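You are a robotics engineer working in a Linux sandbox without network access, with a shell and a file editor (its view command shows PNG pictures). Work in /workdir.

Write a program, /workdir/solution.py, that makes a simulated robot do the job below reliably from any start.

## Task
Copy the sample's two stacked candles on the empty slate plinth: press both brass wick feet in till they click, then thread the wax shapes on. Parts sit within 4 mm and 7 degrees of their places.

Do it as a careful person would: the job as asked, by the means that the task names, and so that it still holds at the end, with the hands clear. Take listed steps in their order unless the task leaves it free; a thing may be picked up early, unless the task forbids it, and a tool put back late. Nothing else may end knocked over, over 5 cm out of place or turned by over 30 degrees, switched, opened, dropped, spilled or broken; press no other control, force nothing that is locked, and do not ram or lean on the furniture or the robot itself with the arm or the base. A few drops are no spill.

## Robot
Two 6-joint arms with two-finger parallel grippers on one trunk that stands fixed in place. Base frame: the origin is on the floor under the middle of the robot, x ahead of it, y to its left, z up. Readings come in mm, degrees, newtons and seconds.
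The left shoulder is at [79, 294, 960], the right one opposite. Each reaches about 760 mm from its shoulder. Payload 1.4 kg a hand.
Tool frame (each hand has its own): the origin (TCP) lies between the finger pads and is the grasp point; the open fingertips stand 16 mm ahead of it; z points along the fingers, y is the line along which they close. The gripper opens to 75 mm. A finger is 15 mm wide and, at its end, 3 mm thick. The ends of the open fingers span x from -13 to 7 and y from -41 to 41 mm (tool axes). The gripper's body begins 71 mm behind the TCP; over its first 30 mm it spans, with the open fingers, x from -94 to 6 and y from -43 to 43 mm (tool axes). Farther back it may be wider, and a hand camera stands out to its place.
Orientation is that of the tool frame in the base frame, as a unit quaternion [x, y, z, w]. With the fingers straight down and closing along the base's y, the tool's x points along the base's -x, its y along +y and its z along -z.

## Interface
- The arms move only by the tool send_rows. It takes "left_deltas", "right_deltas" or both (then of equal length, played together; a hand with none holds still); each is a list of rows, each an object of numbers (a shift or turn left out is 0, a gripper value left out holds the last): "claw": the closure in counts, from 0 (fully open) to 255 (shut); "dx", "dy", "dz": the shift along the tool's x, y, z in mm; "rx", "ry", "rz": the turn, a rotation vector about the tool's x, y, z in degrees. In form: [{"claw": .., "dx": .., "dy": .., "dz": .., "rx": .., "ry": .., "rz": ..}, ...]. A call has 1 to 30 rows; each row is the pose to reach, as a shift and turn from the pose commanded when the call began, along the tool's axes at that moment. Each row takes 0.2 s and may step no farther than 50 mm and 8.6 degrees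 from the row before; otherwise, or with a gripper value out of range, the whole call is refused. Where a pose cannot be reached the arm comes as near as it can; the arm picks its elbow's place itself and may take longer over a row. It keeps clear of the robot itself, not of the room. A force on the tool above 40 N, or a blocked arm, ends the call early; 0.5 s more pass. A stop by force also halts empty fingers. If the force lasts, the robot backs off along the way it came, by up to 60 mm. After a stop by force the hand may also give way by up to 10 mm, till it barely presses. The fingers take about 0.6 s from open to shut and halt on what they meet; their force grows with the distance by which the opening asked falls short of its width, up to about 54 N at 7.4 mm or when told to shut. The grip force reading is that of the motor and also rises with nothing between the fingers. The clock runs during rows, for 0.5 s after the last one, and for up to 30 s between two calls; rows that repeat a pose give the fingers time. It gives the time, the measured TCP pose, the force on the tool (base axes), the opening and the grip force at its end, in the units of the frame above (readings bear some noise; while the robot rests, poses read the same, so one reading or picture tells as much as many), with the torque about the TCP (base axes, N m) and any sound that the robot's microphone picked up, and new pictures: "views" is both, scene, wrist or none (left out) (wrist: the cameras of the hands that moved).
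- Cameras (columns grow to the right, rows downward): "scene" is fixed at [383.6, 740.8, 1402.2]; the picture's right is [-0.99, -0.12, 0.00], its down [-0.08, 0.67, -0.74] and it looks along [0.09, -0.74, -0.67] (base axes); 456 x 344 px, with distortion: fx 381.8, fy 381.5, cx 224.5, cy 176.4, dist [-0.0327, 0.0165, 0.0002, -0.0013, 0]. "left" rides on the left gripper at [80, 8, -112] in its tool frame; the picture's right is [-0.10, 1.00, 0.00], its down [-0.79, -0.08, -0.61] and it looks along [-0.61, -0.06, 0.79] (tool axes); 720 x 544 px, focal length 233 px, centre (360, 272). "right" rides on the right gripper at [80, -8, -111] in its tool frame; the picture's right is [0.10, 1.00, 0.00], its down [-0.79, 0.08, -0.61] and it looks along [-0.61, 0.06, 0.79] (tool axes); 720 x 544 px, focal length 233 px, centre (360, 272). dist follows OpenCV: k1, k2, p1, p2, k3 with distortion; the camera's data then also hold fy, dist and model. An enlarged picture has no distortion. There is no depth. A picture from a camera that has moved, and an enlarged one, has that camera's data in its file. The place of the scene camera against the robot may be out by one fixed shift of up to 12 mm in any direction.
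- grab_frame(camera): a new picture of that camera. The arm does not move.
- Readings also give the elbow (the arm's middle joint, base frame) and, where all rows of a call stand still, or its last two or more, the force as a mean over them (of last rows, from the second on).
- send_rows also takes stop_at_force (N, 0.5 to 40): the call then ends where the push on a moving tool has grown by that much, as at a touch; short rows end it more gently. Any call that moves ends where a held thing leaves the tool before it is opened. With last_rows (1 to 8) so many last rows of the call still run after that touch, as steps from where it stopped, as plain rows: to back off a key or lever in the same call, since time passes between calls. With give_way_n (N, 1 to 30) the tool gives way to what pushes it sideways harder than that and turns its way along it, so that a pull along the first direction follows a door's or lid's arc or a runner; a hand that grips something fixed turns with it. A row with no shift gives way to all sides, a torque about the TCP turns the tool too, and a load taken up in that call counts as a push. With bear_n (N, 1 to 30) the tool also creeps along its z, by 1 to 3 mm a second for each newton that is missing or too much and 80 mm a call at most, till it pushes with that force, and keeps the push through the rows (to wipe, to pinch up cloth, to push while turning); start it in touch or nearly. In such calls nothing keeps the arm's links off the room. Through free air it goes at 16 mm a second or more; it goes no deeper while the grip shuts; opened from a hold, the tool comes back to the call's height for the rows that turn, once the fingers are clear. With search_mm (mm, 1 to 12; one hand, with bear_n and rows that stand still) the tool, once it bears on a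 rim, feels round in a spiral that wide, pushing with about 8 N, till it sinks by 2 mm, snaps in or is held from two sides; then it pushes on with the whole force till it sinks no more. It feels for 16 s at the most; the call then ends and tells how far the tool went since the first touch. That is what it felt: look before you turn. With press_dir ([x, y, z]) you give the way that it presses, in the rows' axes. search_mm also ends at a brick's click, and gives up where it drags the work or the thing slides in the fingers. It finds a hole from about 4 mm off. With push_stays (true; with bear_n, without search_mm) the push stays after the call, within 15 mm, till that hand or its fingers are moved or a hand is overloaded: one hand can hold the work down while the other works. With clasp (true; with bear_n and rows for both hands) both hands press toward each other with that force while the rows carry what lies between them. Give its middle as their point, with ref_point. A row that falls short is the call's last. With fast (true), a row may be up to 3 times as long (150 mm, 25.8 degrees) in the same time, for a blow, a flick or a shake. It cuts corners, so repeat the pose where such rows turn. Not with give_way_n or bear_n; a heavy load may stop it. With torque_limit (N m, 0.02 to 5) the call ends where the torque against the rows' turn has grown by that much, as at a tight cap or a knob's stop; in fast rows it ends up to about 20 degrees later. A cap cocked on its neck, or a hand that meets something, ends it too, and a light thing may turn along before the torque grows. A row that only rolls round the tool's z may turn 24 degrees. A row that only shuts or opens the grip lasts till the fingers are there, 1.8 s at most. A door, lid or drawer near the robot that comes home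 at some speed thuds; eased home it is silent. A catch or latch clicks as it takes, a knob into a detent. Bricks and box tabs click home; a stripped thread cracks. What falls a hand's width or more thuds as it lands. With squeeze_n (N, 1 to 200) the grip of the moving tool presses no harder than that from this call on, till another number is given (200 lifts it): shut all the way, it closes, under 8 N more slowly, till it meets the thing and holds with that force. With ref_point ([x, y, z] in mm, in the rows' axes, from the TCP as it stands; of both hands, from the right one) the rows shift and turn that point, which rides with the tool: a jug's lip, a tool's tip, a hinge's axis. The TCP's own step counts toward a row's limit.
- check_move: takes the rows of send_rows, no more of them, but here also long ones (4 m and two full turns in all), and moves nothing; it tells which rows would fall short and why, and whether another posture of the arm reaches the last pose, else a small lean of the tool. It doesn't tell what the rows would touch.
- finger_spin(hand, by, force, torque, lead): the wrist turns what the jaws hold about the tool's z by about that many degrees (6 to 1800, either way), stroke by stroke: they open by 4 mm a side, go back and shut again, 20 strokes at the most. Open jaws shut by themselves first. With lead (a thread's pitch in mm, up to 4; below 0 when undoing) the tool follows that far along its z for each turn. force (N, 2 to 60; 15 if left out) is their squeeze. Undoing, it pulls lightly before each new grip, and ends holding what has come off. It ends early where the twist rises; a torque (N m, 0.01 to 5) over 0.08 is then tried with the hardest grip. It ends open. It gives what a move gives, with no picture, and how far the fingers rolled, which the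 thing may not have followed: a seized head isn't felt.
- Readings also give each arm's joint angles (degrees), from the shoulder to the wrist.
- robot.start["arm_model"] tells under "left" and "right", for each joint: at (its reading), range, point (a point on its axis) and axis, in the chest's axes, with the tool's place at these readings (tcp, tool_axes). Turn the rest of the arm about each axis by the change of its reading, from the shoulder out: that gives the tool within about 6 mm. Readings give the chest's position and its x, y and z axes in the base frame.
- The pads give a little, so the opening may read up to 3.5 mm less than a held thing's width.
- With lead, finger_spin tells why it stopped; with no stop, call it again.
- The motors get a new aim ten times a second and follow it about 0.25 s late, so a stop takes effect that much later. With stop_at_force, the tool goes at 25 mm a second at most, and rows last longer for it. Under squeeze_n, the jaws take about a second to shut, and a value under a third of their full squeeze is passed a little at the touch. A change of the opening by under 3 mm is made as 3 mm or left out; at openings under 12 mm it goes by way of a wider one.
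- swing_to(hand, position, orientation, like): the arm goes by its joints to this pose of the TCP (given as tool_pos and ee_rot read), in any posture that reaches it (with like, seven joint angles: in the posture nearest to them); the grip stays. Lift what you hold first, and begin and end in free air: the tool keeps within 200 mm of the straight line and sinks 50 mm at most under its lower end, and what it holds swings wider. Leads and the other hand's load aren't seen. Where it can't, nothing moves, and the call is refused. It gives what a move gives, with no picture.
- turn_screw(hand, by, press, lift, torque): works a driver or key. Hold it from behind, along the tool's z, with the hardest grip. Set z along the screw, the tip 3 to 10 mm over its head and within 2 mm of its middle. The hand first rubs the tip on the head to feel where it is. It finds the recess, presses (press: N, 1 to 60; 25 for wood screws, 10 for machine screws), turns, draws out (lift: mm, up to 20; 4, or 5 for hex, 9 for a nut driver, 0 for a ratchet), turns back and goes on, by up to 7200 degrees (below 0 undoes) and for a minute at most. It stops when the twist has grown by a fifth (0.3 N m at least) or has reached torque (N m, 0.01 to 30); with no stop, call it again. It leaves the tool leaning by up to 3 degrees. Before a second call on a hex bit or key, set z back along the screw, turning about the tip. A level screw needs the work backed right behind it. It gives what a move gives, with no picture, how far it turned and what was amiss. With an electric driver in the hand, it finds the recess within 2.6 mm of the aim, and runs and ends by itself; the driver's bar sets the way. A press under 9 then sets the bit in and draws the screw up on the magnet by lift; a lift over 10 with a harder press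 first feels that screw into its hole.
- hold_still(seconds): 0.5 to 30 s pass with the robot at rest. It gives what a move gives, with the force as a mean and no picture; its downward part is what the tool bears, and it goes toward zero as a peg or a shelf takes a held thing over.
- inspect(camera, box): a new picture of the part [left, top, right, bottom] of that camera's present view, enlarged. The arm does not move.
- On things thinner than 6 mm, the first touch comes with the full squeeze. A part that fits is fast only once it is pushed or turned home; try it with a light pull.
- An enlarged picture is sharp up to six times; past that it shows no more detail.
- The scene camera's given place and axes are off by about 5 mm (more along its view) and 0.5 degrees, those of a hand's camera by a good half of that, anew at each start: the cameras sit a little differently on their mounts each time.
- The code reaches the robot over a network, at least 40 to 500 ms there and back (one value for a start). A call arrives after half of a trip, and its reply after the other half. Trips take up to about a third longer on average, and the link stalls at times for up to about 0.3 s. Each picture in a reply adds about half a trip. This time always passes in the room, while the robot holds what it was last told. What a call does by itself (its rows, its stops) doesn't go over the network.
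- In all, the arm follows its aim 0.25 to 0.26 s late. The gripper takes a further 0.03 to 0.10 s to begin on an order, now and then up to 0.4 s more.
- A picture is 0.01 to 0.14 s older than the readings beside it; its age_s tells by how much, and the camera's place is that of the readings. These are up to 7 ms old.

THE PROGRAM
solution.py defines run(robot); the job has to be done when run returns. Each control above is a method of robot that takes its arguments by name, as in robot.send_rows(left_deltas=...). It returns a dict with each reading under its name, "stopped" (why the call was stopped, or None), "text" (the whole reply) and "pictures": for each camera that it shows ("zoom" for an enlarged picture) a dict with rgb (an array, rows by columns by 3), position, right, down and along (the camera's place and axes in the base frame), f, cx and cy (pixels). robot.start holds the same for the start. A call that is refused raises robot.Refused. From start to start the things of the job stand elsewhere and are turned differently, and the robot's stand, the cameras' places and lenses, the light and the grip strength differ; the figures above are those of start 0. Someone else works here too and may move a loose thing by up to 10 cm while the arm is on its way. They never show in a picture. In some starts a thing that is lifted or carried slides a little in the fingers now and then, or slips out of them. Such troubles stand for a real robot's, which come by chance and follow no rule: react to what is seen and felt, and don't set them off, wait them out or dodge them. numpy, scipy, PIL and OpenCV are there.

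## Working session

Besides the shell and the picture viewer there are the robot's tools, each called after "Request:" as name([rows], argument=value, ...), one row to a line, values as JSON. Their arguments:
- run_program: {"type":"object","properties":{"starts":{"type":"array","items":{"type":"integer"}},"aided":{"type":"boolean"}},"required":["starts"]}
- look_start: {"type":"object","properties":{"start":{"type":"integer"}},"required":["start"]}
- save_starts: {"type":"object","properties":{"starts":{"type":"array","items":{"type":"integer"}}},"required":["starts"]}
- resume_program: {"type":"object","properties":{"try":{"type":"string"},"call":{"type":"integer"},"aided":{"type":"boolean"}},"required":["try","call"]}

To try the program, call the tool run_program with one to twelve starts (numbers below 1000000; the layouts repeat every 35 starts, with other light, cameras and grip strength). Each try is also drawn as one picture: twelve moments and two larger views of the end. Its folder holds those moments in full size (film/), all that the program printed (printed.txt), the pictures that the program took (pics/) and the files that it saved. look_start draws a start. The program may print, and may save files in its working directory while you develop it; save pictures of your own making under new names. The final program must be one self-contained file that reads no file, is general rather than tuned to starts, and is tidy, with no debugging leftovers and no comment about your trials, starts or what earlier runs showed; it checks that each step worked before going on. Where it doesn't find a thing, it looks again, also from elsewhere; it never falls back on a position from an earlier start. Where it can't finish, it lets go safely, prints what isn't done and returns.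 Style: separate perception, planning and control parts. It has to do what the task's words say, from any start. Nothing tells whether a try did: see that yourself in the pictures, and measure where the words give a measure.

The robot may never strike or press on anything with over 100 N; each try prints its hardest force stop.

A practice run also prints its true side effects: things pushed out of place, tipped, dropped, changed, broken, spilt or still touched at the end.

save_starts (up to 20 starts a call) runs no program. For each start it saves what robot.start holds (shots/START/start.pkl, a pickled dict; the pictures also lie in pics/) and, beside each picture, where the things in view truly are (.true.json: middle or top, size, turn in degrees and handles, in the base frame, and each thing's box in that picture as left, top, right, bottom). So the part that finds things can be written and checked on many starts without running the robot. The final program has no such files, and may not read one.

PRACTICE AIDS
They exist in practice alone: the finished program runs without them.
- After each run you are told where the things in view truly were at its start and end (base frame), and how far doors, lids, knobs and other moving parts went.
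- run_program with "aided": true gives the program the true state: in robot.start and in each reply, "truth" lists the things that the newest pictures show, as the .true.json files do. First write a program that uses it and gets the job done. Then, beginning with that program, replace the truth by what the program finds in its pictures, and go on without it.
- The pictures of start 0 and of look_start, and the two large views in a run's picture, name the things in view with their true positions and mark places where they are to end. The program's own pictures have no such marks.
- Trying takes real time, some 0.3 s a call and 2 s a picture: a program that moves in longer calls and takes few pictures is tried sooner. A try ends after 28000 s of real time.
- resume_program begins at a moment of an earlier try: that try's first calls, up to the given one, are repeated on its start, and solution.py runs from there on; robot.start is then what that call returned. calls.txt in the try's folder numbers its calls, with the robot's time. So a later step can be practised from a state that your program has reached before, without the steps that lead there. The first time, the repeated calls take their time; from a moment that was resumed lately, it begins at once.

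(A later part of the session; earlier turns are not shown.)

```bash
cd /workdir && wc -l src/*.py && cat src/a_head.py src/b_robot.py src/c_vision.py
```

```text
   93 src/a_head.py
  173 src/b_robot.py
  263 src/c_vision.py
  162 src/d_filter.py
  348 src/e_scene.py
  327 src/g_plan.py
  161 src/h_control.py
  301 src/j_job.py
 1828 total
"""Copy the sample's two stacked candles onto the empty slate plinth.

The hand cameras find the parts by colour and outline. One Kalman filter keeps the
map of the table together with the errors of both arms, so that poses can be
planned and reached as they truly are. Lengths are in mm, angles in degrees.

Sections: geometry, the robot, the parts, perception, planning, control, the job.
"""

import math
from contextlib import suppress
from dataclasses import dataclass
from functools import cache, cached_property, partial
from itertools import product

import cv2
import numpy as np
from scipy.linalg import solve_triangular
from scipy.ndimage import gaussian_filter1d, maximum_filter1d
from scipy.spatial.transform import Rotation


class Setback(Exception):
    """A step did not work, but may be tried again."""


class Unfinished(Exception):
    """The job cannot be finished."""


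# ======================================================================================
# Geometry: poses are 4 x 4 matrices
# ======================================================================================

X, Y, Z = 0, 1, 2
UP = np.array([0.0, 0.0, 1.0])


def shift(x=0.0, y=0.0, z=0.0):
    pose = np.eye(4)
    pose[:3, 3] = x, y, z
    return pose


def turn(axis, angle):
    cos, sin = math.cos(math.radians(angle)), math.sin(math.radians(angle))
    i, j = (axis + 1) % 3, (axis + 2) % 3
    pose = np.eye(4)
    pose[i, i], pose[i, j], pose[j, i], pose[j, j] = cos, -sin, sin, cos
    return pose


def invert(pose):
    inverse = np.eye(4)
    inverse[:3, :3] = pose[:3, :3].T
    inverse[:3, 3] = -pose[:3, 3] @ pose[:3, :3]
    return inverse


def apply(pose, points):
    return np.asarray(points) @ pose[:3, :3].T + pose[:3, 3]


def nudged(pose, step):
    """The pose shifted by step[:3] and turned about its origin by step[3:]."""
    moved = shift(*(pose[:3, 3] + step[:3]))
    moved[:3, :3] = cv2.Rodrigues(np.radians(step[3:]))[0] @ pose[:3, :3]
    return moved


def step_between(start, goal):
    """The step that nudges start onto goal."""
    rotation = Rotation.from_matrix(goal[:3, :3] @ start[:3, :3].T)
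    return np.r_[goal[:3, 3] - start[:3, 3], rotation.as_rotvec(degrees=True)]


def norm(vectors):
    return np.linalg.norm(vectors, axis=-1)


def unit(vectors):
    return vectors / np.maximum(norm(vectors), 1e-9)[..., None]


def lean_of(pose):
    """The angle between the pose's z axis and the vertical."""
    return math.degrees(math.acos(np.clip(pose[Z, Z], -1, 1)))


def lattice(*axes):
    return np.array(list(product(*axes)), float)


# ======================================================================================
# The robot
# ======================================================================================

SIDES = {"left": 1, "right": -1}
SHOULDER = {side: shift(60, 300 * sign, 960) for side, sign in SIDES.items()}
SHOULDER_OFFSET, UPPER_ARM, FOREARM, WRIST_LINK = 20.0, 264.0, 252.25, 74.0
FOREARM_BEND = 13.76
WRIST_TO_TCP = shift(44.0, 0.0, 166.3)
JOINT_AXES = (Z, Y, Y, Y, X, Z)
JOINT_RANGE = np.array([[-140, 140], [-25, 116], [28, 155], [-86, 86], [-86, 86], [-116, 116]])
LINK_WEIGHTS = np.array([0.0, 11.8, 9.3, 3.9, 0.0, 7.8])  # N, lumped at each link's end
HAND_CENTRE = np.array([-44.0, 0.0, -100.0])
JOINT_GIVE = np.degrees(1 / np.array([80, 80, 80, 10, 10, 10]))  # per N m
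FULL_OPENING = 75.0
GRIP_POINT = np.array([0.0, 0.0, 6.0])  # where a held part's axis crosses the pads
FINGERTIP_CORNERS = lattice((-6, 6), (0,), (14,))
PALM, PALM_EDGE = -64.0, 6.0  # the gripper's body lies behind this z and this x
SHELF = lattice((-100, 160), (-450, 450), (810, 865))  # the robot's own, under its shoulders

# Straight edges of a fingertip in tool axes, y counted from its pad.
FINGERTIP_EDGES = np.array([
    [(6.0, 3.1, 12.2), (6.3, 7.2, -13.0)],
    [(6.0, -0.1, 13.2), (6.0, 3.1, 13.2)],
    [(6.0, -0.1, 13.2), (-5.7, -0.1, 13.2)],
    [(-5.7, -0.1, 13.2), (-26.8, 0.3, -10.8)],
])


def joint_frames(joints):
    """The frames of the six joints and of the TCP, seen from the shoulder."""
    links = (
        np.eye(4),
        shift(x=SHOULDER_OFFSET),
        shift(z=UPPER_ARM) @ turn(Y, -FOREARM_BEND),
        shift(z=FOREARM) @ turn(Y, FOREARM_BEND),
        shift(z=WRIST_LINK),
        np.eye(4),
    )
    frames = [np.eye(4)]
    for link, axis, angle in zip(links, JOINT_AXES, joints):
        frames.append(frames[-1] @ link @ turn(axis, angle))
    return np.array(frames[1:] + [frames[-1] @ WRIST_TO_TCP])


def joints_for(pose):
    """Elbow-up joint angles for a TCP pose seen from the shoulder.

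    Beyond the arm's reach the elbow comes out straight, at the end of its range.
    """
    x, y, z = pose[:3, 3] - pose[:3, :3] @ WRIST_TO_TCP[:3, 3]
    heading = math.atan2(y, x)
    hand = turn(Z, -math.degrees(heading)) @ pose
    pitch = math.atan2(hand[X, Z], hand[Z, Z]) % math.tau
    out = math.hypot(x, y) - SHOULDER_OFFSET - WRIST_LINK * math.sin(pitch)
    up = z - WRIST_LINK * math.cos(pitch)
    cosine = (out**2 + up**2 - UPPER_ARM**2 - FOREARM**2) / (2 * UPPER_ARM * FOREARM)
    bend = math.acos(max(-1.0, min(1.0, cosine)))
    shoulder = math.atan2(out, up) - math.atan2(
        FOREARM * math.sin(bend), UPPER_ARM + FOREARM * math.cos(bend))
    elbow = bend + math.radians(FOREARM_BEND)
    yaw = -math.asin(max(-1.0, min(1.0, hand[Y, Z])))
    roll = math.atan2(hand[Y, X], hand[Y, Y])
    return np.degrees([heading, shoulder, elbow, pitch - shoulder - elbow, yaw, roll])


def joint_axes(frames):
    return frames[np.arange(6), :3, JOINT_AXES]


def gravity_torques(joints):
    """What the arm's own weight puts on each joint, in N m."""
    frames = joint_frames(joints)
    ends = np.vstack([frames[1:6, :3, 3], apply(frames[6], HAND_CENTRE)])
    levers = np.array([LINK_WEIGHTS[i:] @ (ends[i:] - frames[i, :3, 3]) for i in range(6)])
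    return (np.cross(levers, -UP) * joint_axes(frames)).sum(axis=1) / 1000


def hand_pose(position, heading, lean):
    """A TCP pose with level jaws, the fingers leaning from straight down towards heading."""
    return shift(*position) @ turn(Z, heading) @ turn(Y, 180 - lean)


# ======================================================================================
# The parts
# ======================================================================================

TABLE = 740.0
PLINTH_SIZE = np.array([200.0, 96.0, 20.0])
SOCKETS = (-52.0, 52.0)  # along the plinth, whose name plate faces its -y
SOCKET_FLOOR = 15.0
WICK_HEIGHT = 142.0


@dataclass(frozen=True)
class Shape:
    """A convex solid of revolution standing on its origin."""

    name: str
    profile: tuple  # (radius, height) from the bottom up

    @cached_property
    def cloud(self):
        angles = np.linspace(0, math.tau, 64, endpoint=False)
        return np.array([(r * math.cos(a), r * math.sin(a), z)
                         for r, z in self.profile for a in angles])

    @property
    def radius(self):
        return max(r for r, _ in self.profile)

    @property
    def height(self):
        return self.profile[-1][1]


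DISC = Shape("disc", ((25.5, 0), (27, 1.5), (27, 14.5), (25.5, 16)))
ROSETTE = Shape("rosette", ((21.9, 0), (23.4, 1.5), (23.4, 16.5), (21.9, 18)))
SAUCER = Shape("saucer", ((13, 0), (25, 7), (25, 15), (13, 22)))
BALL = Shape("ball", ((11.75, 0), (16.25, 4.6), (18.5, 10.5), (19, 15),
                      (18.5, 19.5), (16.25, 25.4), (11.75, 30)))
CONE = Shape("cone", ((16, 0), (17, 1), (17, 10), (6.5, 26)))
FOOT = Shape("wick foot", ((21, 0), (22, 1), (22, 13), (21, 14)))
PLINTH_CLOUD = np.vstack([lattice((-1, 1), (-1, 1), (-1, 1)) * (PLINTH_SIZE / 2 - bevel)
                          for bevel in 0.5 * (1 - np.eye(3))]) + UP * PLINTH_SIZE / 2

WAX_SHAPES = (
    ("red", DISC), ("yellow", DISC), ("teal", DISC),
    ("cream", ROSETTE), ("pink", ROSETTE), ("purple", ROSETTE),
    ("green", SAUCER), ("cream", SAUCER),
    ("orange", BALL), ("red", BALL), ("blue", CONE),
)

# Hue, saturation and value ranges in a picture balanced so that the table top is WOOD.
WOOD = np.array([0.75, 0.62, 0.45], np.float32)
COLOURS = {
    "red": ((-10, 13), (0.47, 1), (0.2, 2)),
    "pink": ((-25, 8), (0.18, 0.43), (0.4, 2)),
    "orange": ((15, 28), (0.54, 1), (0.3, 2)),
    "yellow": ((36, 56), (0.54, 1), (0.35, 2)),
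    "brass": ((30, 56), (0.52, 1), (0.2, 2)),
    "green": ((80, 140), (0.2, 1), (0.15, 2)),
    "teal": ((150, 195), (0.26, 1), (0.15, 2)),
    "blue": ((205, 235), (0.26, 1), (0.2, 2)),
    "purple": ((260, 312), (0.23, 1), (0.18, 2)),
    "cream": ((28, 65), (0.08, 0.28), (0.62, 2)),
    "pale": ((24, 70), (0.04, 0.36), (0.33, 2)),
    "slate": ((0, 360), (0, 0.18), (0.08, 0.55)),
    "wood": ((26, 39), (0.22, 0.51), (0.35, 1.2)),
}
IN_ANY_LIGHT = {"cream": "pale"}


@dataclass(eq=False)
class Thing:
    """A part or a plinth, and what is known of where it is."""

    name: str
    colour: str
    shape: Shape = None  # a plinth has none
    pose: np.ndarray = None  # None until it is found
    state: str = "missing"  # or "standing", "held", "mounted"
    seat: np.ndarray = None  # where on the plinth it belongs

    @property
    def cloud(self):
        return self.shape.cloud if self.shape else PLINTH_CLOUD

    @property
    def position(self):
        return self.pose[:3, 3]


# ======================================================================================
# Perception: measuring in one picture
# ======================================================================================


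def wood_colour(rgb):
    """The table top's colour in a picture, or None if too little of it shows."""
    pixels = rgb[::4, ::4].astype(np.float32)
    hue, saturation, value = cv2.split(cv2.cvtColor(pixels / 255, cv2.COLOR_RGB2HSV))
    wood = (hue > 18) & (hue < 55) & (saturation > 0.2) & (saturation < 0.6) & (value > 0.3)
    return np.median(pixels[wood], axis=0) if wood.mean() > 0.15 else None


class View:
    """A colour-balanced picture with its lens and its camera's pose."""

    def __init__(self, picture, wood, pose):
        self.image = picture["rgb"].astype(np.float32) * (WOOD / wood)
        self.focal = picture["f"]
        self.centre = np.array([picture["cx"], picture["cy"]]) - 0.5
        self.pose = pose
        self.hand = self.blank()  # the pixels that the camera's own hand covers

    @property
    def eye(self):
        return self.pose[:3, 3]

    @cached_property
    def hsv(self):
        return cv2.cvtColor(cv2.GaussianBlur(self.image, (0, 0), 0.9), cv2.COLOR_RGB2HSV)

    def blank(self):
        return np.zeros(self.image.shape[:2], np.uint8)

    def depth(self, points):
        return (points - self.eye) @ self.pose[:3, Z]

    def scale(self, point):
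        """Pixels per mm at a point."""
        return self.focal / max(self.depth(point), 20.0)

    def overlooks(self, points, slant):
        """Which points are near, or at most slant times as far off as they lie below."""
        farthest = np.maximum(slant * (self.eye[Z] - points[..., Z]), 220)
        return (self.depth(points) > 30) & (norm(points - self.eye) < farthest)

    def project(self, points):
        local = (points - self.eye) @ self.pose[:3, :3]
        return local[..., :2] / np.maximum(local[..., 2:], 1.0) * self.focal + self.centre

    def on_level(self, pixel, height):
        """Where the ray through a pixel comes down to a height, or None."""
        ray = self.pose[:3, :3] @ np.r_[(pixel - self.centre) / self.focal, 1]
        return self.eye + ray * (height - self.eye[Z]) / ray[Z] if ray[Z] < -0.1 else None

    def slopes(self, points, normals):
        """Pixels that points move along their normals, per mm that they move in space."""
        local = (points - self.eye) @ self.pose[:3, :3]
        depth = np.maximum(local[:, 2:], 1.0)
        inward = (normals * local[:, :2]).sum(axis=1, keepdims=True) / depth
        return np.hstack([normals, -inward]) * self.focal / depth @ self.pose[:3, :3].T

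    def sample(self, pixels, layer=None, method=cv2.INTER_LINEAR):
        layer = self.image if layer is None else layer
        grid = np.clip(pixels, -9, 9999).astype(np.float32).reshape(len(pixels), -1, 2)
        values = cv2.remap(layer, grid, None, method, borderMode=cv2.BORDER_REPLICATE)
        return values.reshape(pixels.shape[:-1] + layer.shape[2:])

    def shows(self, pixels, covered=None):
        """Which pixels lie in the picture and are not covered."""
        covered = self.hand if covered is None else covered
        inside = ((pixels > 3) & (pixels < np.array(covered.shape[::-1]) - 4)).all(axis=-1)
        return inside & (self.sample(pixels, covered, cv2.INTER_NEAREST) == 0)

    def coloured(self, colour, pixels=None):
        """Which of the pixels, or of the whole picture, have a named colour."""
        hsv = self.hsv if pixels is None else self.sample(pixels, self.hsv, cv2.INTER_NEAREST)
        (first, last), (dull, vivid), (dark, light) = COLOURS[colour]
        hue, saturation, value = np.moveaxis(hsv, -1, 0)
        return (((hue - first) % 360 <= last - first) & (saturation >= dull)
                & (saturation <= vivid) & (value >= dark) & (value <= light))

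    def paint(self, mask, points, margin=2):
        """Add the silhouette of a convex cloud to a mask."""
        if self.depth(points).max() > 10:
            pixels = np.clip(self.project(points), -20000, 20000)
            hull = cv2.convexHull(np.round(pixels).astype(np.int32))
            cv2.fillConvexPoly(mask, hull, 1)
            if margin:
                cv2.polylines(mask, [hull], True, 1, 2 * margin)
        return mask


@dataclass
class Fit:
    """An outline fitted to a picture."""

    pose: np.ndarray
    points: np.ndarray  # on the outline, in the thing's own frame
    pixels: np.ndarray  # the edges found for them
    normals: np.ndarray
    seen: float  # the share of the outline that is in view
    support: float  # the share of that which lies on an edge
    scatter: float  # how far the edges lie from the outline, in pixels


def silhouette(cloud, count):
    """The outline of a convex cloud, as a function of the view and the cloud's pose."""

    def outline(view, pose):
        pixels = view.project(apply(pose, cloud))
        first = cv2.convexHull(pixels.astype(np.float32), returnPoints=False)[:, 0]
        second = np.roll(first, -1)
        rays = unit(apply(pose, cloud[first]) - view.eye)
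        ends = np.r_[0, np.cumsum(norm(np.roll(rays, -1, axis=0) - rays))]
        along = np.interp((np.arange(count) + 0.5) / count * ends[-1], ends, range(len(ends)))
        first, second = first[along.astype(int)], second[along.astype(int)]
        points = cloud[first] + (cloud[second] - cloud[first]) * (along % 1)[:, None]
        return points, unit(pixels[second] - pixels[first])[:, ::-1] * (1, -1)

    return outline


def wireframe(edges, count):
    """The outline made of given straight edges, with count points on each."""
    shares = ((np.arange(count) + 0.5) / count)[:, None, None]
    points = (edges[:, 0] * (1 - shares) + edges[:, 1] * shares).reshape(-1, 3)
    ahead = points + 0.1 * np.tile(unit(edges[:, 1] - edges[:, 0]), (count, 1))

    def outline(view, pose):
        along = view.project(apply(pose, ahead)) - view.project(apply(pose, points))
        return points, unit(along)[:, ::-1] * (1, -1)

    return outline


def edge_profiles(view, pixels, normals, reach, colour):
    """Offsets along the normals, the contrast at each, and its merit as a colour's border."""
    offsets = np.arange(-math.ceil(reach) - 4, math.ceil(reach) + 4.1, 0.5)
    grid = pixels[:, None] + normals[:, None] * offsets[:, None]
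    across = (normals[:, ::-1] * (1, -1))[:, None]
    values = np.mean([view.sample(grid + k * across) for k in (-1.2, 0, 1.2)], axis=0)
    change = 2 * gaussian_filter1d(values, 1.5, axis=1, order=1)
    grey = change.mean(axis=2, keepdims=True)
    contrast = np.hypot(grey[..., 0], 1.5 * norm(change - grey))
    merit = contrast**2 / (contrast**2 + 0.02**2)
    if colour:
        inside = view.coloured(colour, grid).astype(float)
        merit *= 0.6 + 0.2 * np.roll(inside, 5, axis=1) - 0.4 * np.roll(inside, -5, axis=1)
    return offsets, contrast, merit


def nearest_edges(profiles, expected, reach):
    """For each profile, the offset of the best edge near the expected one, if there is any."""
    offsets, contrast, merit = profiles
    before, middle, after = contrast[:, :-2], contrast[:, 1:-1], contrast[:, 2:]
    distance = (offsets[1:-1] - np.reshape(expected, (-1, 1))) / reach
    peaks = (middle >= before) & (middle > after) & (middle > 0.01) & (abs(distance) < 1.3)
    score = peaks * merit[:, 1:-1] * np.exp(-distance**2)
    best = np.arange(len(score)), score.argmax(axis=1)
    curve = np.minimum(before[best] - 2 * middle[best] + after[best], -1e-9)
    return offsets[best[1] + 1] + 0.25 * (before[best] - after[best]) / curve, score[best] > 0


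def best_slide(profiles, normals, visible, reach, swell):
    """The offsets by which an outline, slid and swollen as a whole, meets most edges."""
    offsets, _, merit = profiles
    steps = np.linspace(-reach, reach, 15)
    slides = lattice(steps, steps, np.linspace(-swell, swell, 5))
    moves = slides[:, :2] @ normals.T + slides[:, 2:]
    columns = np.clip(np.round(2 * (moves - offsets[0])).astype(int), 0, len(offsets) - 1)
    merit = maximum_filter1d(merit, 1 + 2 * round(reach / 7), axis=1) * visible[:, None]
    totals = merit[np.arange(len(normals)), columns].sum(axis=1)
    return moves[np.argmax(totals * (1 - 0.05 * (norm(slides) / reach)**2))]


def fit_outline(view, outline, guess, spread, colour=None, covered=None, search=4.0):
    """Fit a pose, which may differ from guess by about spread, to the picture's edges.

    Edges are sought up to search mm from the guess. Gives None if too little shows.
    """
    if view.depth(guess[:3, 3]) < 30:
        return None
    scale = view.scale(guess[:3, 3])
    reach, tolerance = max(search * scale, 2.5), max(0.35 * scale, 0.7)
    step, pose = np.zeros(6), guess
    for width in (reach, reach / 3, 0, 0):
        points, normals = outline(view, pose)
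        placed = apply(pose, points)
        pixels = view.project(placed)
        visible = view.shows(pixels, covered) & (view.depth(placed) > 20)
        if visible.sum() < 12:
            return None
        profiles = edge_profiles(view, pixels, normals, 1.3 * width + 2 * tolerance, colour)
        expected = best_slide(profiles, normals, visible, width, width / 4) if width else 0.0
        offsets, found = nearest_edges(profiles, expected, 2 * tolerance + width / 7)
        found &= visible
        offsets = np.where(found, offsets, 0.0)
        slopes = view.slopes(placed, normals)
        jacobian = np.hstack([slopes, np.radians(np.cross(placed - pose[:3, 3], slopes))])
        stiffness, errors = 1 / np.maximum(spread, 1e-3)**2, offsets - expected
        for _ in range(4):
            weights = found * 4 / (tolerance**2 + 2 * errors**2)
            change = np.linalg.solve(jacobian.T * weights @ jacobian + np.diag(stiffness),
                                     jacobian.T * weights @ offsets - stiffness * step)
            errors = offsets - jacobian @ change
        step = step + change
        pose = nudged(guess, step)
    good = found & (abs(errors) < 1.3 * tolerance)
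    scatter = np.minimum(np.where(found, abs(errors), np.inf), 2 * tolerance)[visible].mean()
    return Fit(pose, points[good], (pixels + normals * offsets[:, None])[good], normals[good],
               visible.mean(), good.sum() / visible.sum(), scatter)


def best_fit(fits):
    return min(filter(None, fits), key=lambda fit: fit.scatter, default=None)


def both_fingers(points, opening):
    """Points of one finger, y counted from its pad, put on each of the two fingers."""
    points = points + (0, opening / 2, 0)
    return points, points * (1, -1, 1)


def paint_hand(view, tool, opening):
    """Mark the pixels that the camera's own gripper covers."""
    tip = np.vstack([lattice((7, -7), (-0.5, 4), (14,)), lattice((7, -30), (-0.5, 8), (-12,))])
    root = np.vstack([tip[4:], lattice((7, -90), (-0.5,), (-68,)), [(7, 34, -56), (7, 34, -70)]])
    body = lattice((7, -60), (-55, 55), (-61, -130))
    for cloud in (*both_fingers(tip, opening), *both_fingers(root, opening), body):
        view.paint(view.hand, apply(tool, cloud))


def fit_fingertips(view, tool, opening):
    """Fit the tool's position to the fingertips in its own camera's picture."""
    outline = wireframe(np.vstack(both_fingers(FINGERTIP_EDGES, opening)), 8)
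    return best_fit(fit_outline(view, outline, shift(*(view.pose[:3, Z] * depth)) @ tool,
                                np.array([6, 6, 6, 0, 0, 0]), search=8) for depth in (-6, 0, 6))


def colour_share(view, cloud, colour, covered):
    """The share of a cloud's uncovered silhouette that has a colour."""
    points = cloud[::max(len(cloud) // 50, 1) | 1]
    middle = cloud.mean(axis=0)
    pixels = view.project(np.vstack([middle + k * (points - middle) for k in (0.4, 0.6, 0.8)]))
    visible = view.shows(pixels, covered)
    matching = view.coloured(IN_ANY_LIGHT.get(colour, colour), pixels)
    return (matching & visible).sum() / max(visible.sum(), 1)


def colour_spots(view, colour, covered):
    """Places on the table where the picture shows a part-sized patch of a colour."""
    mask = (view.coloured(colour) & (covered == 0)).astype(np.uint8)
    mask = cv2.morphologyEx(mask, cv2.MORPH_OPEN, np.ones((3, 3)))
    mask = cv2.morphologyEx(mask, cv2.MORPH_CLOSE, np.ones((5, 5)))
    _, _, stats, centres = cv2.connectedComponentsWithStats(mask)
    for area, centre in zip(stats[1:, cv2.CC_STAT_AREA], centres[1:]):
        spot = view.on_level(centre, TABLE + 10)
        if (spot is not None and view.overlooks(spot, 2.2)
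                and area > 50 and 250 < area / view.scale(spot)**2 < 6000):
            yield spot[:2]
```

```bash
cd /workdir && cat src/d_filter.py src/e_scene.py
```

```text
# ======================================================================================
# Perception: the arms' errors and the places of things, estimated together
# ======================================================================================

# An arm's errors: joint zeros, joint sag per N m, its stand, its camera's mount, and a
# slack that changes from pose to pose. Each row gives the usual values, then their spread.
ZEROS, SAG, STAND, MOUNT, SLACK = (slice(i, i + 6) for i in range(0, 30, 6))
USUAL_ERRORS, ERROR_SPREAD = np.hstack([
    [(0, 0, 0, 0, 0, 0), (1, 1, 1, 2.5, 2.5, 3)],
    [(0, 0.04, 0.08, 0.2, 0.45, 0), (0.001, 0.04, 0.08, 0.15, 0.2, 0.001)],
    [(0, 0, 0, 0, 0, 0), (7, 7, 10, 0.5, 1, 0.001)],
    [(0, 0, 0, 0, 0, 0), (3, 3, 3, 0.3, 0.3, 0.3)],
    [(0, 0, 0, 0, 0, 0), (0.7, 0.7, 0.5, 0.08, 0.08, 0.08)],
])
SLACK_TRAVEL = 100.0  # the hand's travel over which its slack is forgotten
UNKNOWN_PLACE = (40, 40, 20)


@dataclass
class Shot:
    """A hand camera's picture with the readings that go with it."""

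    side: str
    joints: np.ndarray
    opening: float
    picture: dict


class Estimate:
    """A Kalman filter over each arm's errors and each thing's x, y and heading."""

    def __init__(self, mounts):
        self.mounts = mounts
        self.slots, self.mean, self.covariance = {}, np.zeros(0), np.zeros((0, 0))
        self.last_eye = {side: np.zeros(3) for side in mounts}
        for side in mounts:
            self.reset(side, USUAL_ERRORS, ERROR_SPREAD)

    def __getitem__(self, key):
        return self.mean[self.slots[key]]

    def reset(self, key, values, spread, part=slice(None)):
        """Replace all that is known of some values."""
        if key not in self.slots:
            self.slots[key] = len(self.mean) + np.arange(len(values))
            self.mean = np.pad(self.mean, (0, len(values)))
            self.covariance = np.pad(self.covariance, (0, len(values)))
        slots = self.slots[key][part]
        self.mean[slots] = values
        self.covariance[slots, :] = self.covariance[:, slots] = 0
        self.covariance[slots, slots] = np.square(spread)

    def loosen(self, key, spread):
        """Allow for a change of some values."""
        self.covariance[self.slots[key], self.slots[key]] += np.square(spread)

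    def place(self, thing, pose, spread=UNKNOWN_PLACE):
        heading = math.degrees(math.atan2(pose[Y, X], pose[X, X]))
        self.reset(thing, (*pose[:2, 3], heading), spread)
        thing.pose, thing.state = self.pose_of(thing), "standing"

    def reverse(self, thing):
        self.mean[self.slots[thing][2]] += 180
        thing.pose = self.pose_of(thing)

    def pose_of(self, thing):
        x, y, heading = self[thing]
        return shift(x, y, TABLE) @ turn(Z, heading)

    def tool_pose(self, side, joints, errors=None):
        """Where the TCP truly is when the joints read so."""
        errors = self[side] if errors is None else errors
        true_joints = joints + errors[ZEROS] + errors[SAG] * gravity_torques(joints)
        stand = nudged(SHOULDER[side], errors[STAND])
        return nudged(stand @ joint_frames(true_joints)[-1], errors[SLACK])

    def rough_joints_at(self, side, pose):
        stand = nudged(SHOULDER[side], self[side][STAND])
        return joints_for(invert(stand) @ pose) - self[side][ZEROS]

    def joints_at(self, side, pose):
        """What the joints read when the TCP truly is at a pose."""
        joints = self.rough_joints_at(side, nudged(pose, -self[side][SLACK]))
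        return joints - self[side][SAG] * gravity_torques(joints)

    def camera_pose(self, side, tool, errors=None):
        errors = self[side] if errors is None else errors
        return tool @ nudged(np.eye(4), errors[MOUNT]) @ self.mounts[side]

    def shot_pose(self, shot, errors=None):
        return self.camera_pose(shot.side, self.tool_pose(shot.side, shot.joints, errors), errors)

    def begin(self, shot):
        """Forget as much of the arm's slack as its travel since the last shot calls for."""
        eye = self.shot_pose(shot)[:3, 3]
        travel = norm(eye - self.last_eye[shot.side])
        self.last_eye[shot.side] = eye
        kept = math.exp(-math.sqrt((travel + 0.02) / SLACK_TRAVEL))
        slots = self.slots[shot.side][SLACK]
        self.mean[slots] *= kept
        self.covariance[slots, :] *= kept
        self.covariance[:, slots] *= kept
        self.covariance[slots, slots] += (1 - kept**2) * ERROR_SPREAD[SLACK]**2

    def update(self, shot, view, fits):
        """Take in the fitted outlines of one shot. A thing that does not agree has moved."""
        prior, suspects = self.mean, set(fits)
        while fits:
            information = np.linalg.inv(self.covariance)
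            self.mean = prior
            for _ in range(3):
                rows = self._linearise(shot, view, fits)
                jacobian, errors = (np.concatenate(part) for part in zip(*rows.values()))
                total = information + jacobian.T @ jacobian
                change = np.linalg.solve(
                    total, jacobian.T @ errors + information @ (prior - self.mean))
                self.mean = self.mean + change
            strain = {thing: self._strain(*rows[thing], change, information, prior, thing)
                      for thing in suspects}
            worst = max(strain, key=strain.get, default=None)
            if worst is None or strain[worst] < 40:
                self.covariance = np.linalg.inv(total)
                break
            suspects.remove(worst)
            self.loosen(worst, (5, 5, 3))
        view.pose = self.shot_pose(shot)

    def _strain(self, jacobian, errors, change, information, prior, thing):
        """How hard a thing's outline pulls against the rest, as a chi square."""
        slots = self.slots[thing]
        own = jacobian[:, slots]
        pull = own.T @ (errors - jacobian @ change)
        give = np.linalg.inv(own.T @ own + 0.01 * np.eye(3))
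        return pull @ (give + np.linalg.inv(information[np.ix_(slots, slots)])) @ pull

    def _linearise(self, shot, view, fits):
        """For each thing, the whitened Jacobian and errors of its edge points."""
        view.pose, arm_errors = self.shot_pose(shot), self[shot.side]
        camera_steps = np.array([step_between(view.pose, self.shot_pose(shot, arm_errors + e))
                                 for e in 0.01 * np.eye(len(arm_errors))]).T / 0.01
        rows = {}
        for thing, fit in fits.items():
            pose = self.pose_of(thing)
            points = apply(pose, fit.points)
            slopes, scale = view.slopes(points, fit.normals), view.scale(pose[:3, 3])
            jacobian = np.zeros((len(points), len(self.mean)))
            by_camera = -np.hstack([slopes, np.radians(np.cross(points - view.eye, slopes))])
            jacobian[:, self.slots[shot.side]] = by_camera @ camera_steps
            jacobian[:, self.slots[thing][:2]] = slopes[:, :2]
            if thing.shape is None:
                spin = np.radians(np.cross(points - pose[:3, 3], slopes)[:, Z])
                jacobian[:, self.slots[thing][2]] = spin
            errors = ((fit.pixels - view.project(points)) * fit.normals).sum(axis=1)
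            # Light and blur bias a whole outline alike: by a shift, a swell and a stretch.
            u, v = fit.normals.T
            bias = np.c_[u, v, 1.5 * np.ones_like(u), u * u - v * v, 2 * u * v]
            bias *= 0.15 + 0.1 * scale
            root = np.linalg.cholesky(0.4**2 * np.eye(len(points)) + bias @ bias.T)
            rows[thing] = [solve_triangular(root, part, lower=True) for part in (jacobian, errors)]
        return rows


# ======================================================================================
# Perception: the scene
# ======================================================================================

CELL = 5.0
GRID = np.stack(np.meshgrid(np.arange(170, 1000, CELL), np.arange(-750, 750, CELL), [TABLE],
                            indexing="ij"), axis=-1)[:, :, 0]
ON_TABLE = np.array([8, 8, 1.0, 0.3, 0.3, 0])  # how a standing part may differ from a guess
PLINTH_ON_TABLE = np.array([8, 8, 1.5, 0.4, 0.4, 4])
SEATED = np.array([2, 2, 1.5, 1.5, 1.5, 0])
IN_HAND = np.array([3, 0.7, 3, 2, 8, 2])
CERTAIN = 1.5  # votes for the side that a name plate is on
UNCALIBRATED = np.array([30, 30, 30, 4, 4, 0])
PLAIN_COLOURS = ("teal", "green", "pink", "purple", "blue", "orange")


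def outline_of(thing):
    return silhouette(thing.cloud, 56 if thing.shape else 140)


def look_alikes(colour):
    """The shapes that come in a colour, or in one that is hard to tell from it."""
    if colour in ("yellow", "brass"):
        return [DISC, FOOT]
    return [shape for other, shape in WAX_SHAPES if other == colour]


def recognise(view, colour, spot, covered, spread):
    """The shape that stands at a patch of colour and its fit, or None twice."""
    fits = [(fit_outline(view, silhouette(shape.cloud, 56), shift(*spot, TABLE), spread,
                         colour, covered, search=8), shape) for shape in look_alikes(colour)]
    if not all(fit for fit, _ in fits):
        return None, None
    (best, shape), *rivals = sorted(fits, key=lambda pair: pair[0].scatter)
    sure = (best.seen > 0.7 and best.support > 0.72
            and all(best.scatter < 0.75 * rival.scatter for rival, _ in rivals)
            and colour_share(view, apply(best.pose, shape.cloud), colour, covered) > 0.4)
    return (shape, best) if sure else (None, None)


def stands_free(view, shape, pose):
    """Whether bare wood shows nearly all round a part."""
    middle = shape.cloud.mean(axis=0)
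    halo, _ = silhouette(middle + 1.45 * (shape.cloud - middle), 40)(view, pose)
    return view.coloured("wood", view.project(apply(pose, halo))).mean() > 0.85


def find_plinths(view, covered):
    """Fits of the plinths that show outside the covered pixels."""
    foot, top = (view.project(GRID + UP * height) for height in (2, PLINTH_SIZE[Z]))
    known = view.shows(foot, covered) & view.shows(top, covered) & (view.depth(GRID) > 30)
    slate = view.coloured("slate", foot) & view.coloured("slate", top)
    wood = view.coloured("wood", foot) | view.coloured("wood", top)
    evidence = (slate.astype(np.float32) - wood) * known
    cells = lattice(range(-26, 27), range(-26, 27), (0,)).reshape(53, 53, 3) * CELL
    headings, scores = range(0, 180, 4), []
    for heading in headings:
        beyond = (abs(apply(turn(Z, -heading), cells)) - PLINTH_SIZE / 2)[..., :2].max(axis=2)
        inner, rim = beyond < 0, (beyond > 2) & (beyond < 16)
        scores.append(cv2.filter2D(evidence, -1, inner / inner.sum() - rim / rim.sum()))
    scores = np.array(scores)
    while scores.max() > 0.9:
        index, *cell = np.unravel_index(scores.argmax(), scores.shape)
        guess = shift(*GRID[tuple(cell)]) @ turn(Z, headings[index])
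        scores[:, norm(GRID - guess[:3, 3]) < 100] = 0
        fit = fit_outline(view, silhouette(PLINTH_CLOUD, 140), guess, PLINTH_ON_TABLE,
                          "slate", covered, search=8)
        if fit and fit.seen > 0.75 and fit.support > 0.6:
            yield fit


def bears_candles(view, pose):
    """Whether wax shows over a plinth's sockets; None if they are out of sight."""
    pixels = view.project(apply(pose, lattice(SOCKETS, (-12, 0, 12), (22, 26, 30))))
    if not view.shows(pixels).all():
        return None
    bare = view.coloured("slate", pixels).mean()
    return None if 0.2 < bare < 0.7 else bare <= 0.2


def plate_evidence(view, pose, covered):
    """Above zero if a plinth's name plate is on its -y side, below if on the other."""
    facing = np.sign(apply(invert(pose), view.eye)[Y])
    side, heights = (facing * PLINTH_SIZE[Y] / 2,), (7, 10, 13)
    middle = view.project(apply(pose, lattice(range(-30, 31, 5), side, heights)))
    ends = view.project(apply(pose, lattice((-70, -55, 55, 70), side, heights)))
    clear = view.shows(np.vstack([middle, ends]), covered).mean() > 0.9
    outside = abs(apply(invert(pose), view.eye)[Y]) - PLINTH_SIZE[Y] / 2
    width = 12 * view.scale(pose[:3, 3]) * outside / norm(view.eye - pose[:3, 3])
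    if not clear or width < 3 or view.coloured("slate", ends).mean() < 0.7:
        return 0.0
    return facing * np.clip(4 * (view.coloured("slate", middle).mean() - 0.6), -1, 1)


def candle_scorer(view, foot):
    """A function that tells how many mm of a candle show the colours of a stack of parts."""
    toward = (view.eye - foot) * (1, 1, 0)
    distance, eye_height = norm(toward), view.eye[Z] - foot[Z]
    heights = np.arange(-40, 180)
    strip = np.linspace(-6, 6, 5)[:, None] * np.cross(UP, unit(toward))
    pixels = view.project(foot + heights[:, None, None] * UP + strip)
    sums = {colour: np.cumsum(view.coloured(IN_ANY_LIGHT.get(colour, colour), pixels).mean(axis=1))
            for colour, _ in WAX_SHAPES}

    def on_axis(shape, base, side):
        """The heights on the candle's axis that line up with a profile's near or far side."""
        return [eye_height + (base + z - eye_height) * distance / (distance + side * radius)
                for radius, z in shape.profile]

    @cache
    def score(stack):
        bases = np.cumsum([0] + [part.shape.height for part in stack])
        borders = [min(on_axis(part.shape, base, -1)) for part, base in zip(stack, bases)]
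        borders += [max(on_axis(part.shape, bases[-2], 1)) for part in stack[-1:]]
        return sum(np.ptp(np.interp(borders[i:i + 2], heights, sums[part.colour]))
                   for i, part in enumerate(stack))

    return score


def read_candles(view, pose, parts):
    """The stacks of parts that best explain the sample's colours, and the share they explain."""
    scorers = [candle_scorer(view, apply(pose, (x, 0, SOCKET_FLOOR + FOOT.height)))
               for x in SOCKETS]

    def matched(stacks):
        return sum(score(stack) for score, stack in zip(scorers, stacks))

    def length(stack):
        return sum(part.shape.height for part in stack)

    beam = [((), ())]
    for _ in parts:
        grown = {stacks for first, second in beam for part in set(parts) - {*first, *second}
                 for stacks in ((first + (part,), second), (first, second + (part,)))
                 if max(map(length, stacks)) <= WICK_HEIGHT - FOOT.height}
        beam = sorted(grown, key=lambda stacks: length(sum(stacks, ())) - matched(stacks))[:300]
    return (beam[0], matched(beam[0]) / length(parts)) if beam else (None, 0.0)


class Scene:
    """What stands where, kept up to date from the hand cameras' shots."""

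    def __init__(self, mounts):
        self.estimate = Estimate(mounts)
        self.wax = [Thing(f"{colour} {shape.name}", colour, shape) for colour, shape in WAX_SHAPES]
        self.wicks = [Thing("footed wick", "brass", FOOT) for _ in SOCKETS]
        self.plinth, self.sample = Thing("empty plinth", "slate"), Thing("sample", "slate")
        self.things = [self.sample, self.plinth, *self.wax, *self.wicks]
        self.wood = {side: 230 * WOOD for side in mounts}
        self.plate_votes = {self.plinth: 0.0, self.sample: 0.0}
        self.seen = np.zeros(GRID.shape[:2], bool)
        self.explained = np.zeros(GRID.shape[:2], bool)  # as bare table or a known thing

    def known(self, *states):
        return [t for t in self.things if t.pose is not None and t.state in states]

    def seat_of(self, part):
        return apply(self.plinth.pose, part.seat)

    def below(self, part):
        """The parts that belong under a part."""
        return [other for other in self.wicks + self.wax if other.seat is not None
                and other.seat[X] == part.seat[X] and other.seat[Z] < part.seat[Z]]

    def clutter(self):
        """The cells of the table on which something unknown stands."""
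        unknown = (self.seen & ~self.explained).astype(np.uint8)
        return cv2.morphologyEx(unknown, cv2.MORPH_OPEN, np.ones((5, 5)))

    def view(self, shot):
        """The shot as a view from where its camera is thought to be."""
        wood = wood_colour(shot.picture["rgb"]) if shot.picture["f"] < 400 else None
        if wood is not None:
            self.wood[shot.side] = wood
        view = View(shot.picture, self.wood[shot.side], self.estimate.shot_pose(shot))
        paint_hand(view, self.estimate.tool_pose(shot.side, shot.joints), shot.opening)
        return view

    def cover(self, view, thing=None):
        """The pixels in which something may hide a thing, or that anything known fills."""
        clouds = [apply(other.pose, other.cloud)
                  for other in self.known("standing", "held", "mounted") if other is not thing]
        if self.sample.pose is not None:
            column = DISC.cloud[::4] * (1.03, 1.03, WICK_HEIGHT / DISC.height)
            clouds += [apply(self.sample.pose @ shift(x, 0, SOCKET_FLOOR), column) for x in SOCKETS]
        far = norm((apply(thing.pose, thing.cloud) - view.eye)[:, :2]).max() if thing else np.inf
        mask = view.hand.copy()
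        if view.eye[X] < SHELF[:, X].max():
            for y in range(-450, 450, 100):
                view.paint(mask, np.clip(SHELF, (100, y, 0), (np.inf, y + 100, np.inf)))
        for cloud in clouds:
            if norm((cloud - view.eye)[:, :2]).min() < far:
                view.paint(mask, cloud)
        return mask

    def calibrate_mount(self, shot):
        """Find where the camera sits on its hand from a shot of the fingertips."""
        tool = self.estimate.tool_pose(shot.side, shot.joints)
        view = self.view(shot)
        view.hand = view.blank()
        fit = fit_fingertips(view, tool, shot.opening)
        if not fit or fit.support < 0.85:
            return False
        offset = self.estimate[shot.side][MOUNT][:3] - (invert(tool) @ fit.pose)[:3, 3]
        self.estimate.reset(shot.side, offset, 0.05, slice(MOUNT.start, MOUNT.start + 3))
        return True

    def calibrate_arms(self, shots):
        """Get a first estimate of the arms' errors from parts that colour alone tells apart."""
        for shot in shots:
            self.estimate.begin(shot)
            view, fits = self.view(shot), {}
            for part in (part for part in self.wax if part.colour in PLAIN_COLOURS):
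                for spot in colour_spots(view, part.colour, view.hand):
                    shape, fit = recognise(view, part.colour, spot, view.hand, UNCALIBRATED)
                    if shape and stands_free(view, shape, fit.pose):
                        fits[part] = fit
                        if part.pose is None or norm(spot - part.position[:2]) > 100:
                            self.estimate.place(part, fit.pose)
            self._update(shot, view, fits)

    def observe(self, shot):
        """Bring the scene up to date with a shot. Gives the standing things seen in it."""
        self.estimate.begin(shot)
        view, fits = self.view(shot), {}
        for thing in self.known("standing"):
            self._track(view, thing, fits)
        self._find_plinths(view, fits)
        self._find_parts(view, fits)
        self._update(shot, view, fits)
        self._find_seated(view)
        self._find_plates(view, fits)
        self._map_table(view, fits)
        return set(fits)

    def measure_grip(self, shot, part, grip):
        """The TCP's pose in the frame of the part that it holds, or None if that does not show."""
        view, outline = self.view(shot), silhouette(part.cloud, 90)
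        view.pose, view.hand = self.estimate.camera_pose(shot.side, np.eye(4)), view.blank()
        for tilts, search in (((0,), 2.5), ((-24, -12, 0, 12, 24), 8)):
            guesses = [shift(*GRIP_POINT) @ turn(Y, tilt) @ shift(*-GRIP_POINT) @ invert(grip)
                       for tilt in tilts]
            fit = best_fit(fit_outline(view, outline, guess, IN_HAND, part.colour, search=search)
                           for guess in guesses)
            if fit and fit.support > 0.72:
                return invert(fit.pose)
        return None

    def sample_axes(self):
        """Points along the wicks of the sample."""
        return apply(self.sample.pose, lattice(SOCKETS, (0,), range(20, 150, 10)))

    def read_sample(self, shot):
        """Give each part its seat, if the shot shows the sample's candles side by side."""
        view = self.view(shot)
        along, across, up = abs(apply(invert(self.sample.pose), view.eye))
        if across < 0.8 * max(along, up) or not view.shows(view.project(self.sample_axes())).all():
            return False
        stacks, share = read_candles(view, self.sample.pose, self.wax)
        if share < 0.75:
            return False
        for x, stack in zip(SOCKETS, stacks):
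            height = SOCKET_FLOOR + FOOT.height
            for part in stack:
                part.seat = np.array([x, 0, height])
                height += part.shape.height
        return True

    def _update(self, shot, view, fits):
        self.estimate.update(shot, view, fits)
        for thing in self.known("standing"):
            thing.pose = self.estimate.pose_of(thing)
        for part in self.known("mounted"):
            part.pose = shift(*self.seat_of(part))

    def _track(self, view, thing, fits):
        """Look for a thing where it was; it is missing if that place shows well without it."""
        placed = apply(thing.pose, thing.cloud)
        if not view.shows(view.project(placed)).any() or not view.overlooks(thing.position, 3.5):
            return
        covered = self.cover(view, thing)
        spread = ON_TABLE if thing.shape else PLINTH_ON_TABLE
        fit = best_fit(fit_outline(view, outline_of(thing), thing.pose, spread, thing.colour,
                                   covered, search) for search in (1.5, 4))
        if not fit:
            return
        share = colour_share(view, apply(fit.pose, thing.cloud), thing.colour, covered)
        if fit.support > 0.68 and share > 0.15 and fit.seen > (0.5 if thing.shape else 0.25):
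            fits[thing] = fit
        elif fit.seen > 0.6 and fit.support < (0.7 if share < 0.05 else 0.45):
            thing.state = "missing"

    def _find_plinths(self, view, fits):
        wanted = {self.plinth, self.sample} - set(self.known("standing"))
        for fit in find_plinths(view, self.cover(view)) if wanted else ():
            thing = {True: self.sample, False: self.plinth}.get(bears_candles(view, fit.pose))
            if thing in wanted:
                if thing.pose is not None and thing.pose[:3, X] @ fit.pose[:3, X] < 0:
                    fit.pose, fit.points = fit.pose @ turn(Z, 180), fit.points * (-1, -1, 1)
                self.estimate.place(thing, fit.pose)
                fits[thing] = fit

    def _find_parts(self, view, fits):
        """Look for missing parts in the patches of colour that nothing known accounts for."""
        covered = self.cover(view)
        for part in (part for part in self.wax + self.wicks if part.state == "missing"):
            for spot in colour_spots(view, part.colour, covered):
                shape, fit = recognise(view, part.colour, spot, covered, ON_TABLE)
                if shape is part.shape:
                    self.estimate.place(part, fit.pose)
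                    view.paint(covered, apply(part.pose, part.cloud))
                    fits[part] = fit
                    break

    def _find_seated(self, view):
        """Look for missing parts on top of the candles."""
        for part in self.known("missing"):
            if part.seat is None or any(other.state != "mounted" for other in self.below(part)):
                continue
            pose = shift(*self.seat_of(part))
            cloud = np.maximum(part.cloud, (-np.inf, -np.inf, PLINTH_SIZE[Z] - part.seat[Z]))
            fit = fit_outline(view, silhouette(cloud, 56), pose, SEATED, part.colour, search=2)
            if (fit and fit.seen > 0.5 and fit.support > 0.6
                    and norm((fit.pose - pose)[:3, 3]) < 4 and lean_of(fit.pose) < 7
                    and colour_share(view, apply(pose, cloud), part.colour, view.hand) > 0.3):
                part.pose, part.state = pose, "mounted"

    def _find_plates(self, view, fits):
        """Turn each plinth's frame so that its name plate faces -y, until that is certain."""
        for plinth in self.plate_votes.keys() & fits.keys():
            if self.plate_votes[plinth] < CERTAIN:
                votes = self.plate_votes[plinth] + plate_evidence(
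                    view, plinth.pose, self.cover(view, plinth))
                if votes < 0:
                    self.estimate.reverse(plinth)
                self.plate_votes[plinth] = abs(votes)

    def _map_table(self, view, fits):
        pixels = view.project(GRID)
        seen = view.overlooks(GRID, 2.5) & view.shows(pixels, self.cover(view))
        self.seen |= seen
        self.explained |= seen & view.coloured("wood", pixels)
        for thing in fits:
            local = abs(apply(invert(thing.pose), GRID))
            self.explained |= (local < thing.cloud.max(axis=0) + 12).all(axis=2)
```

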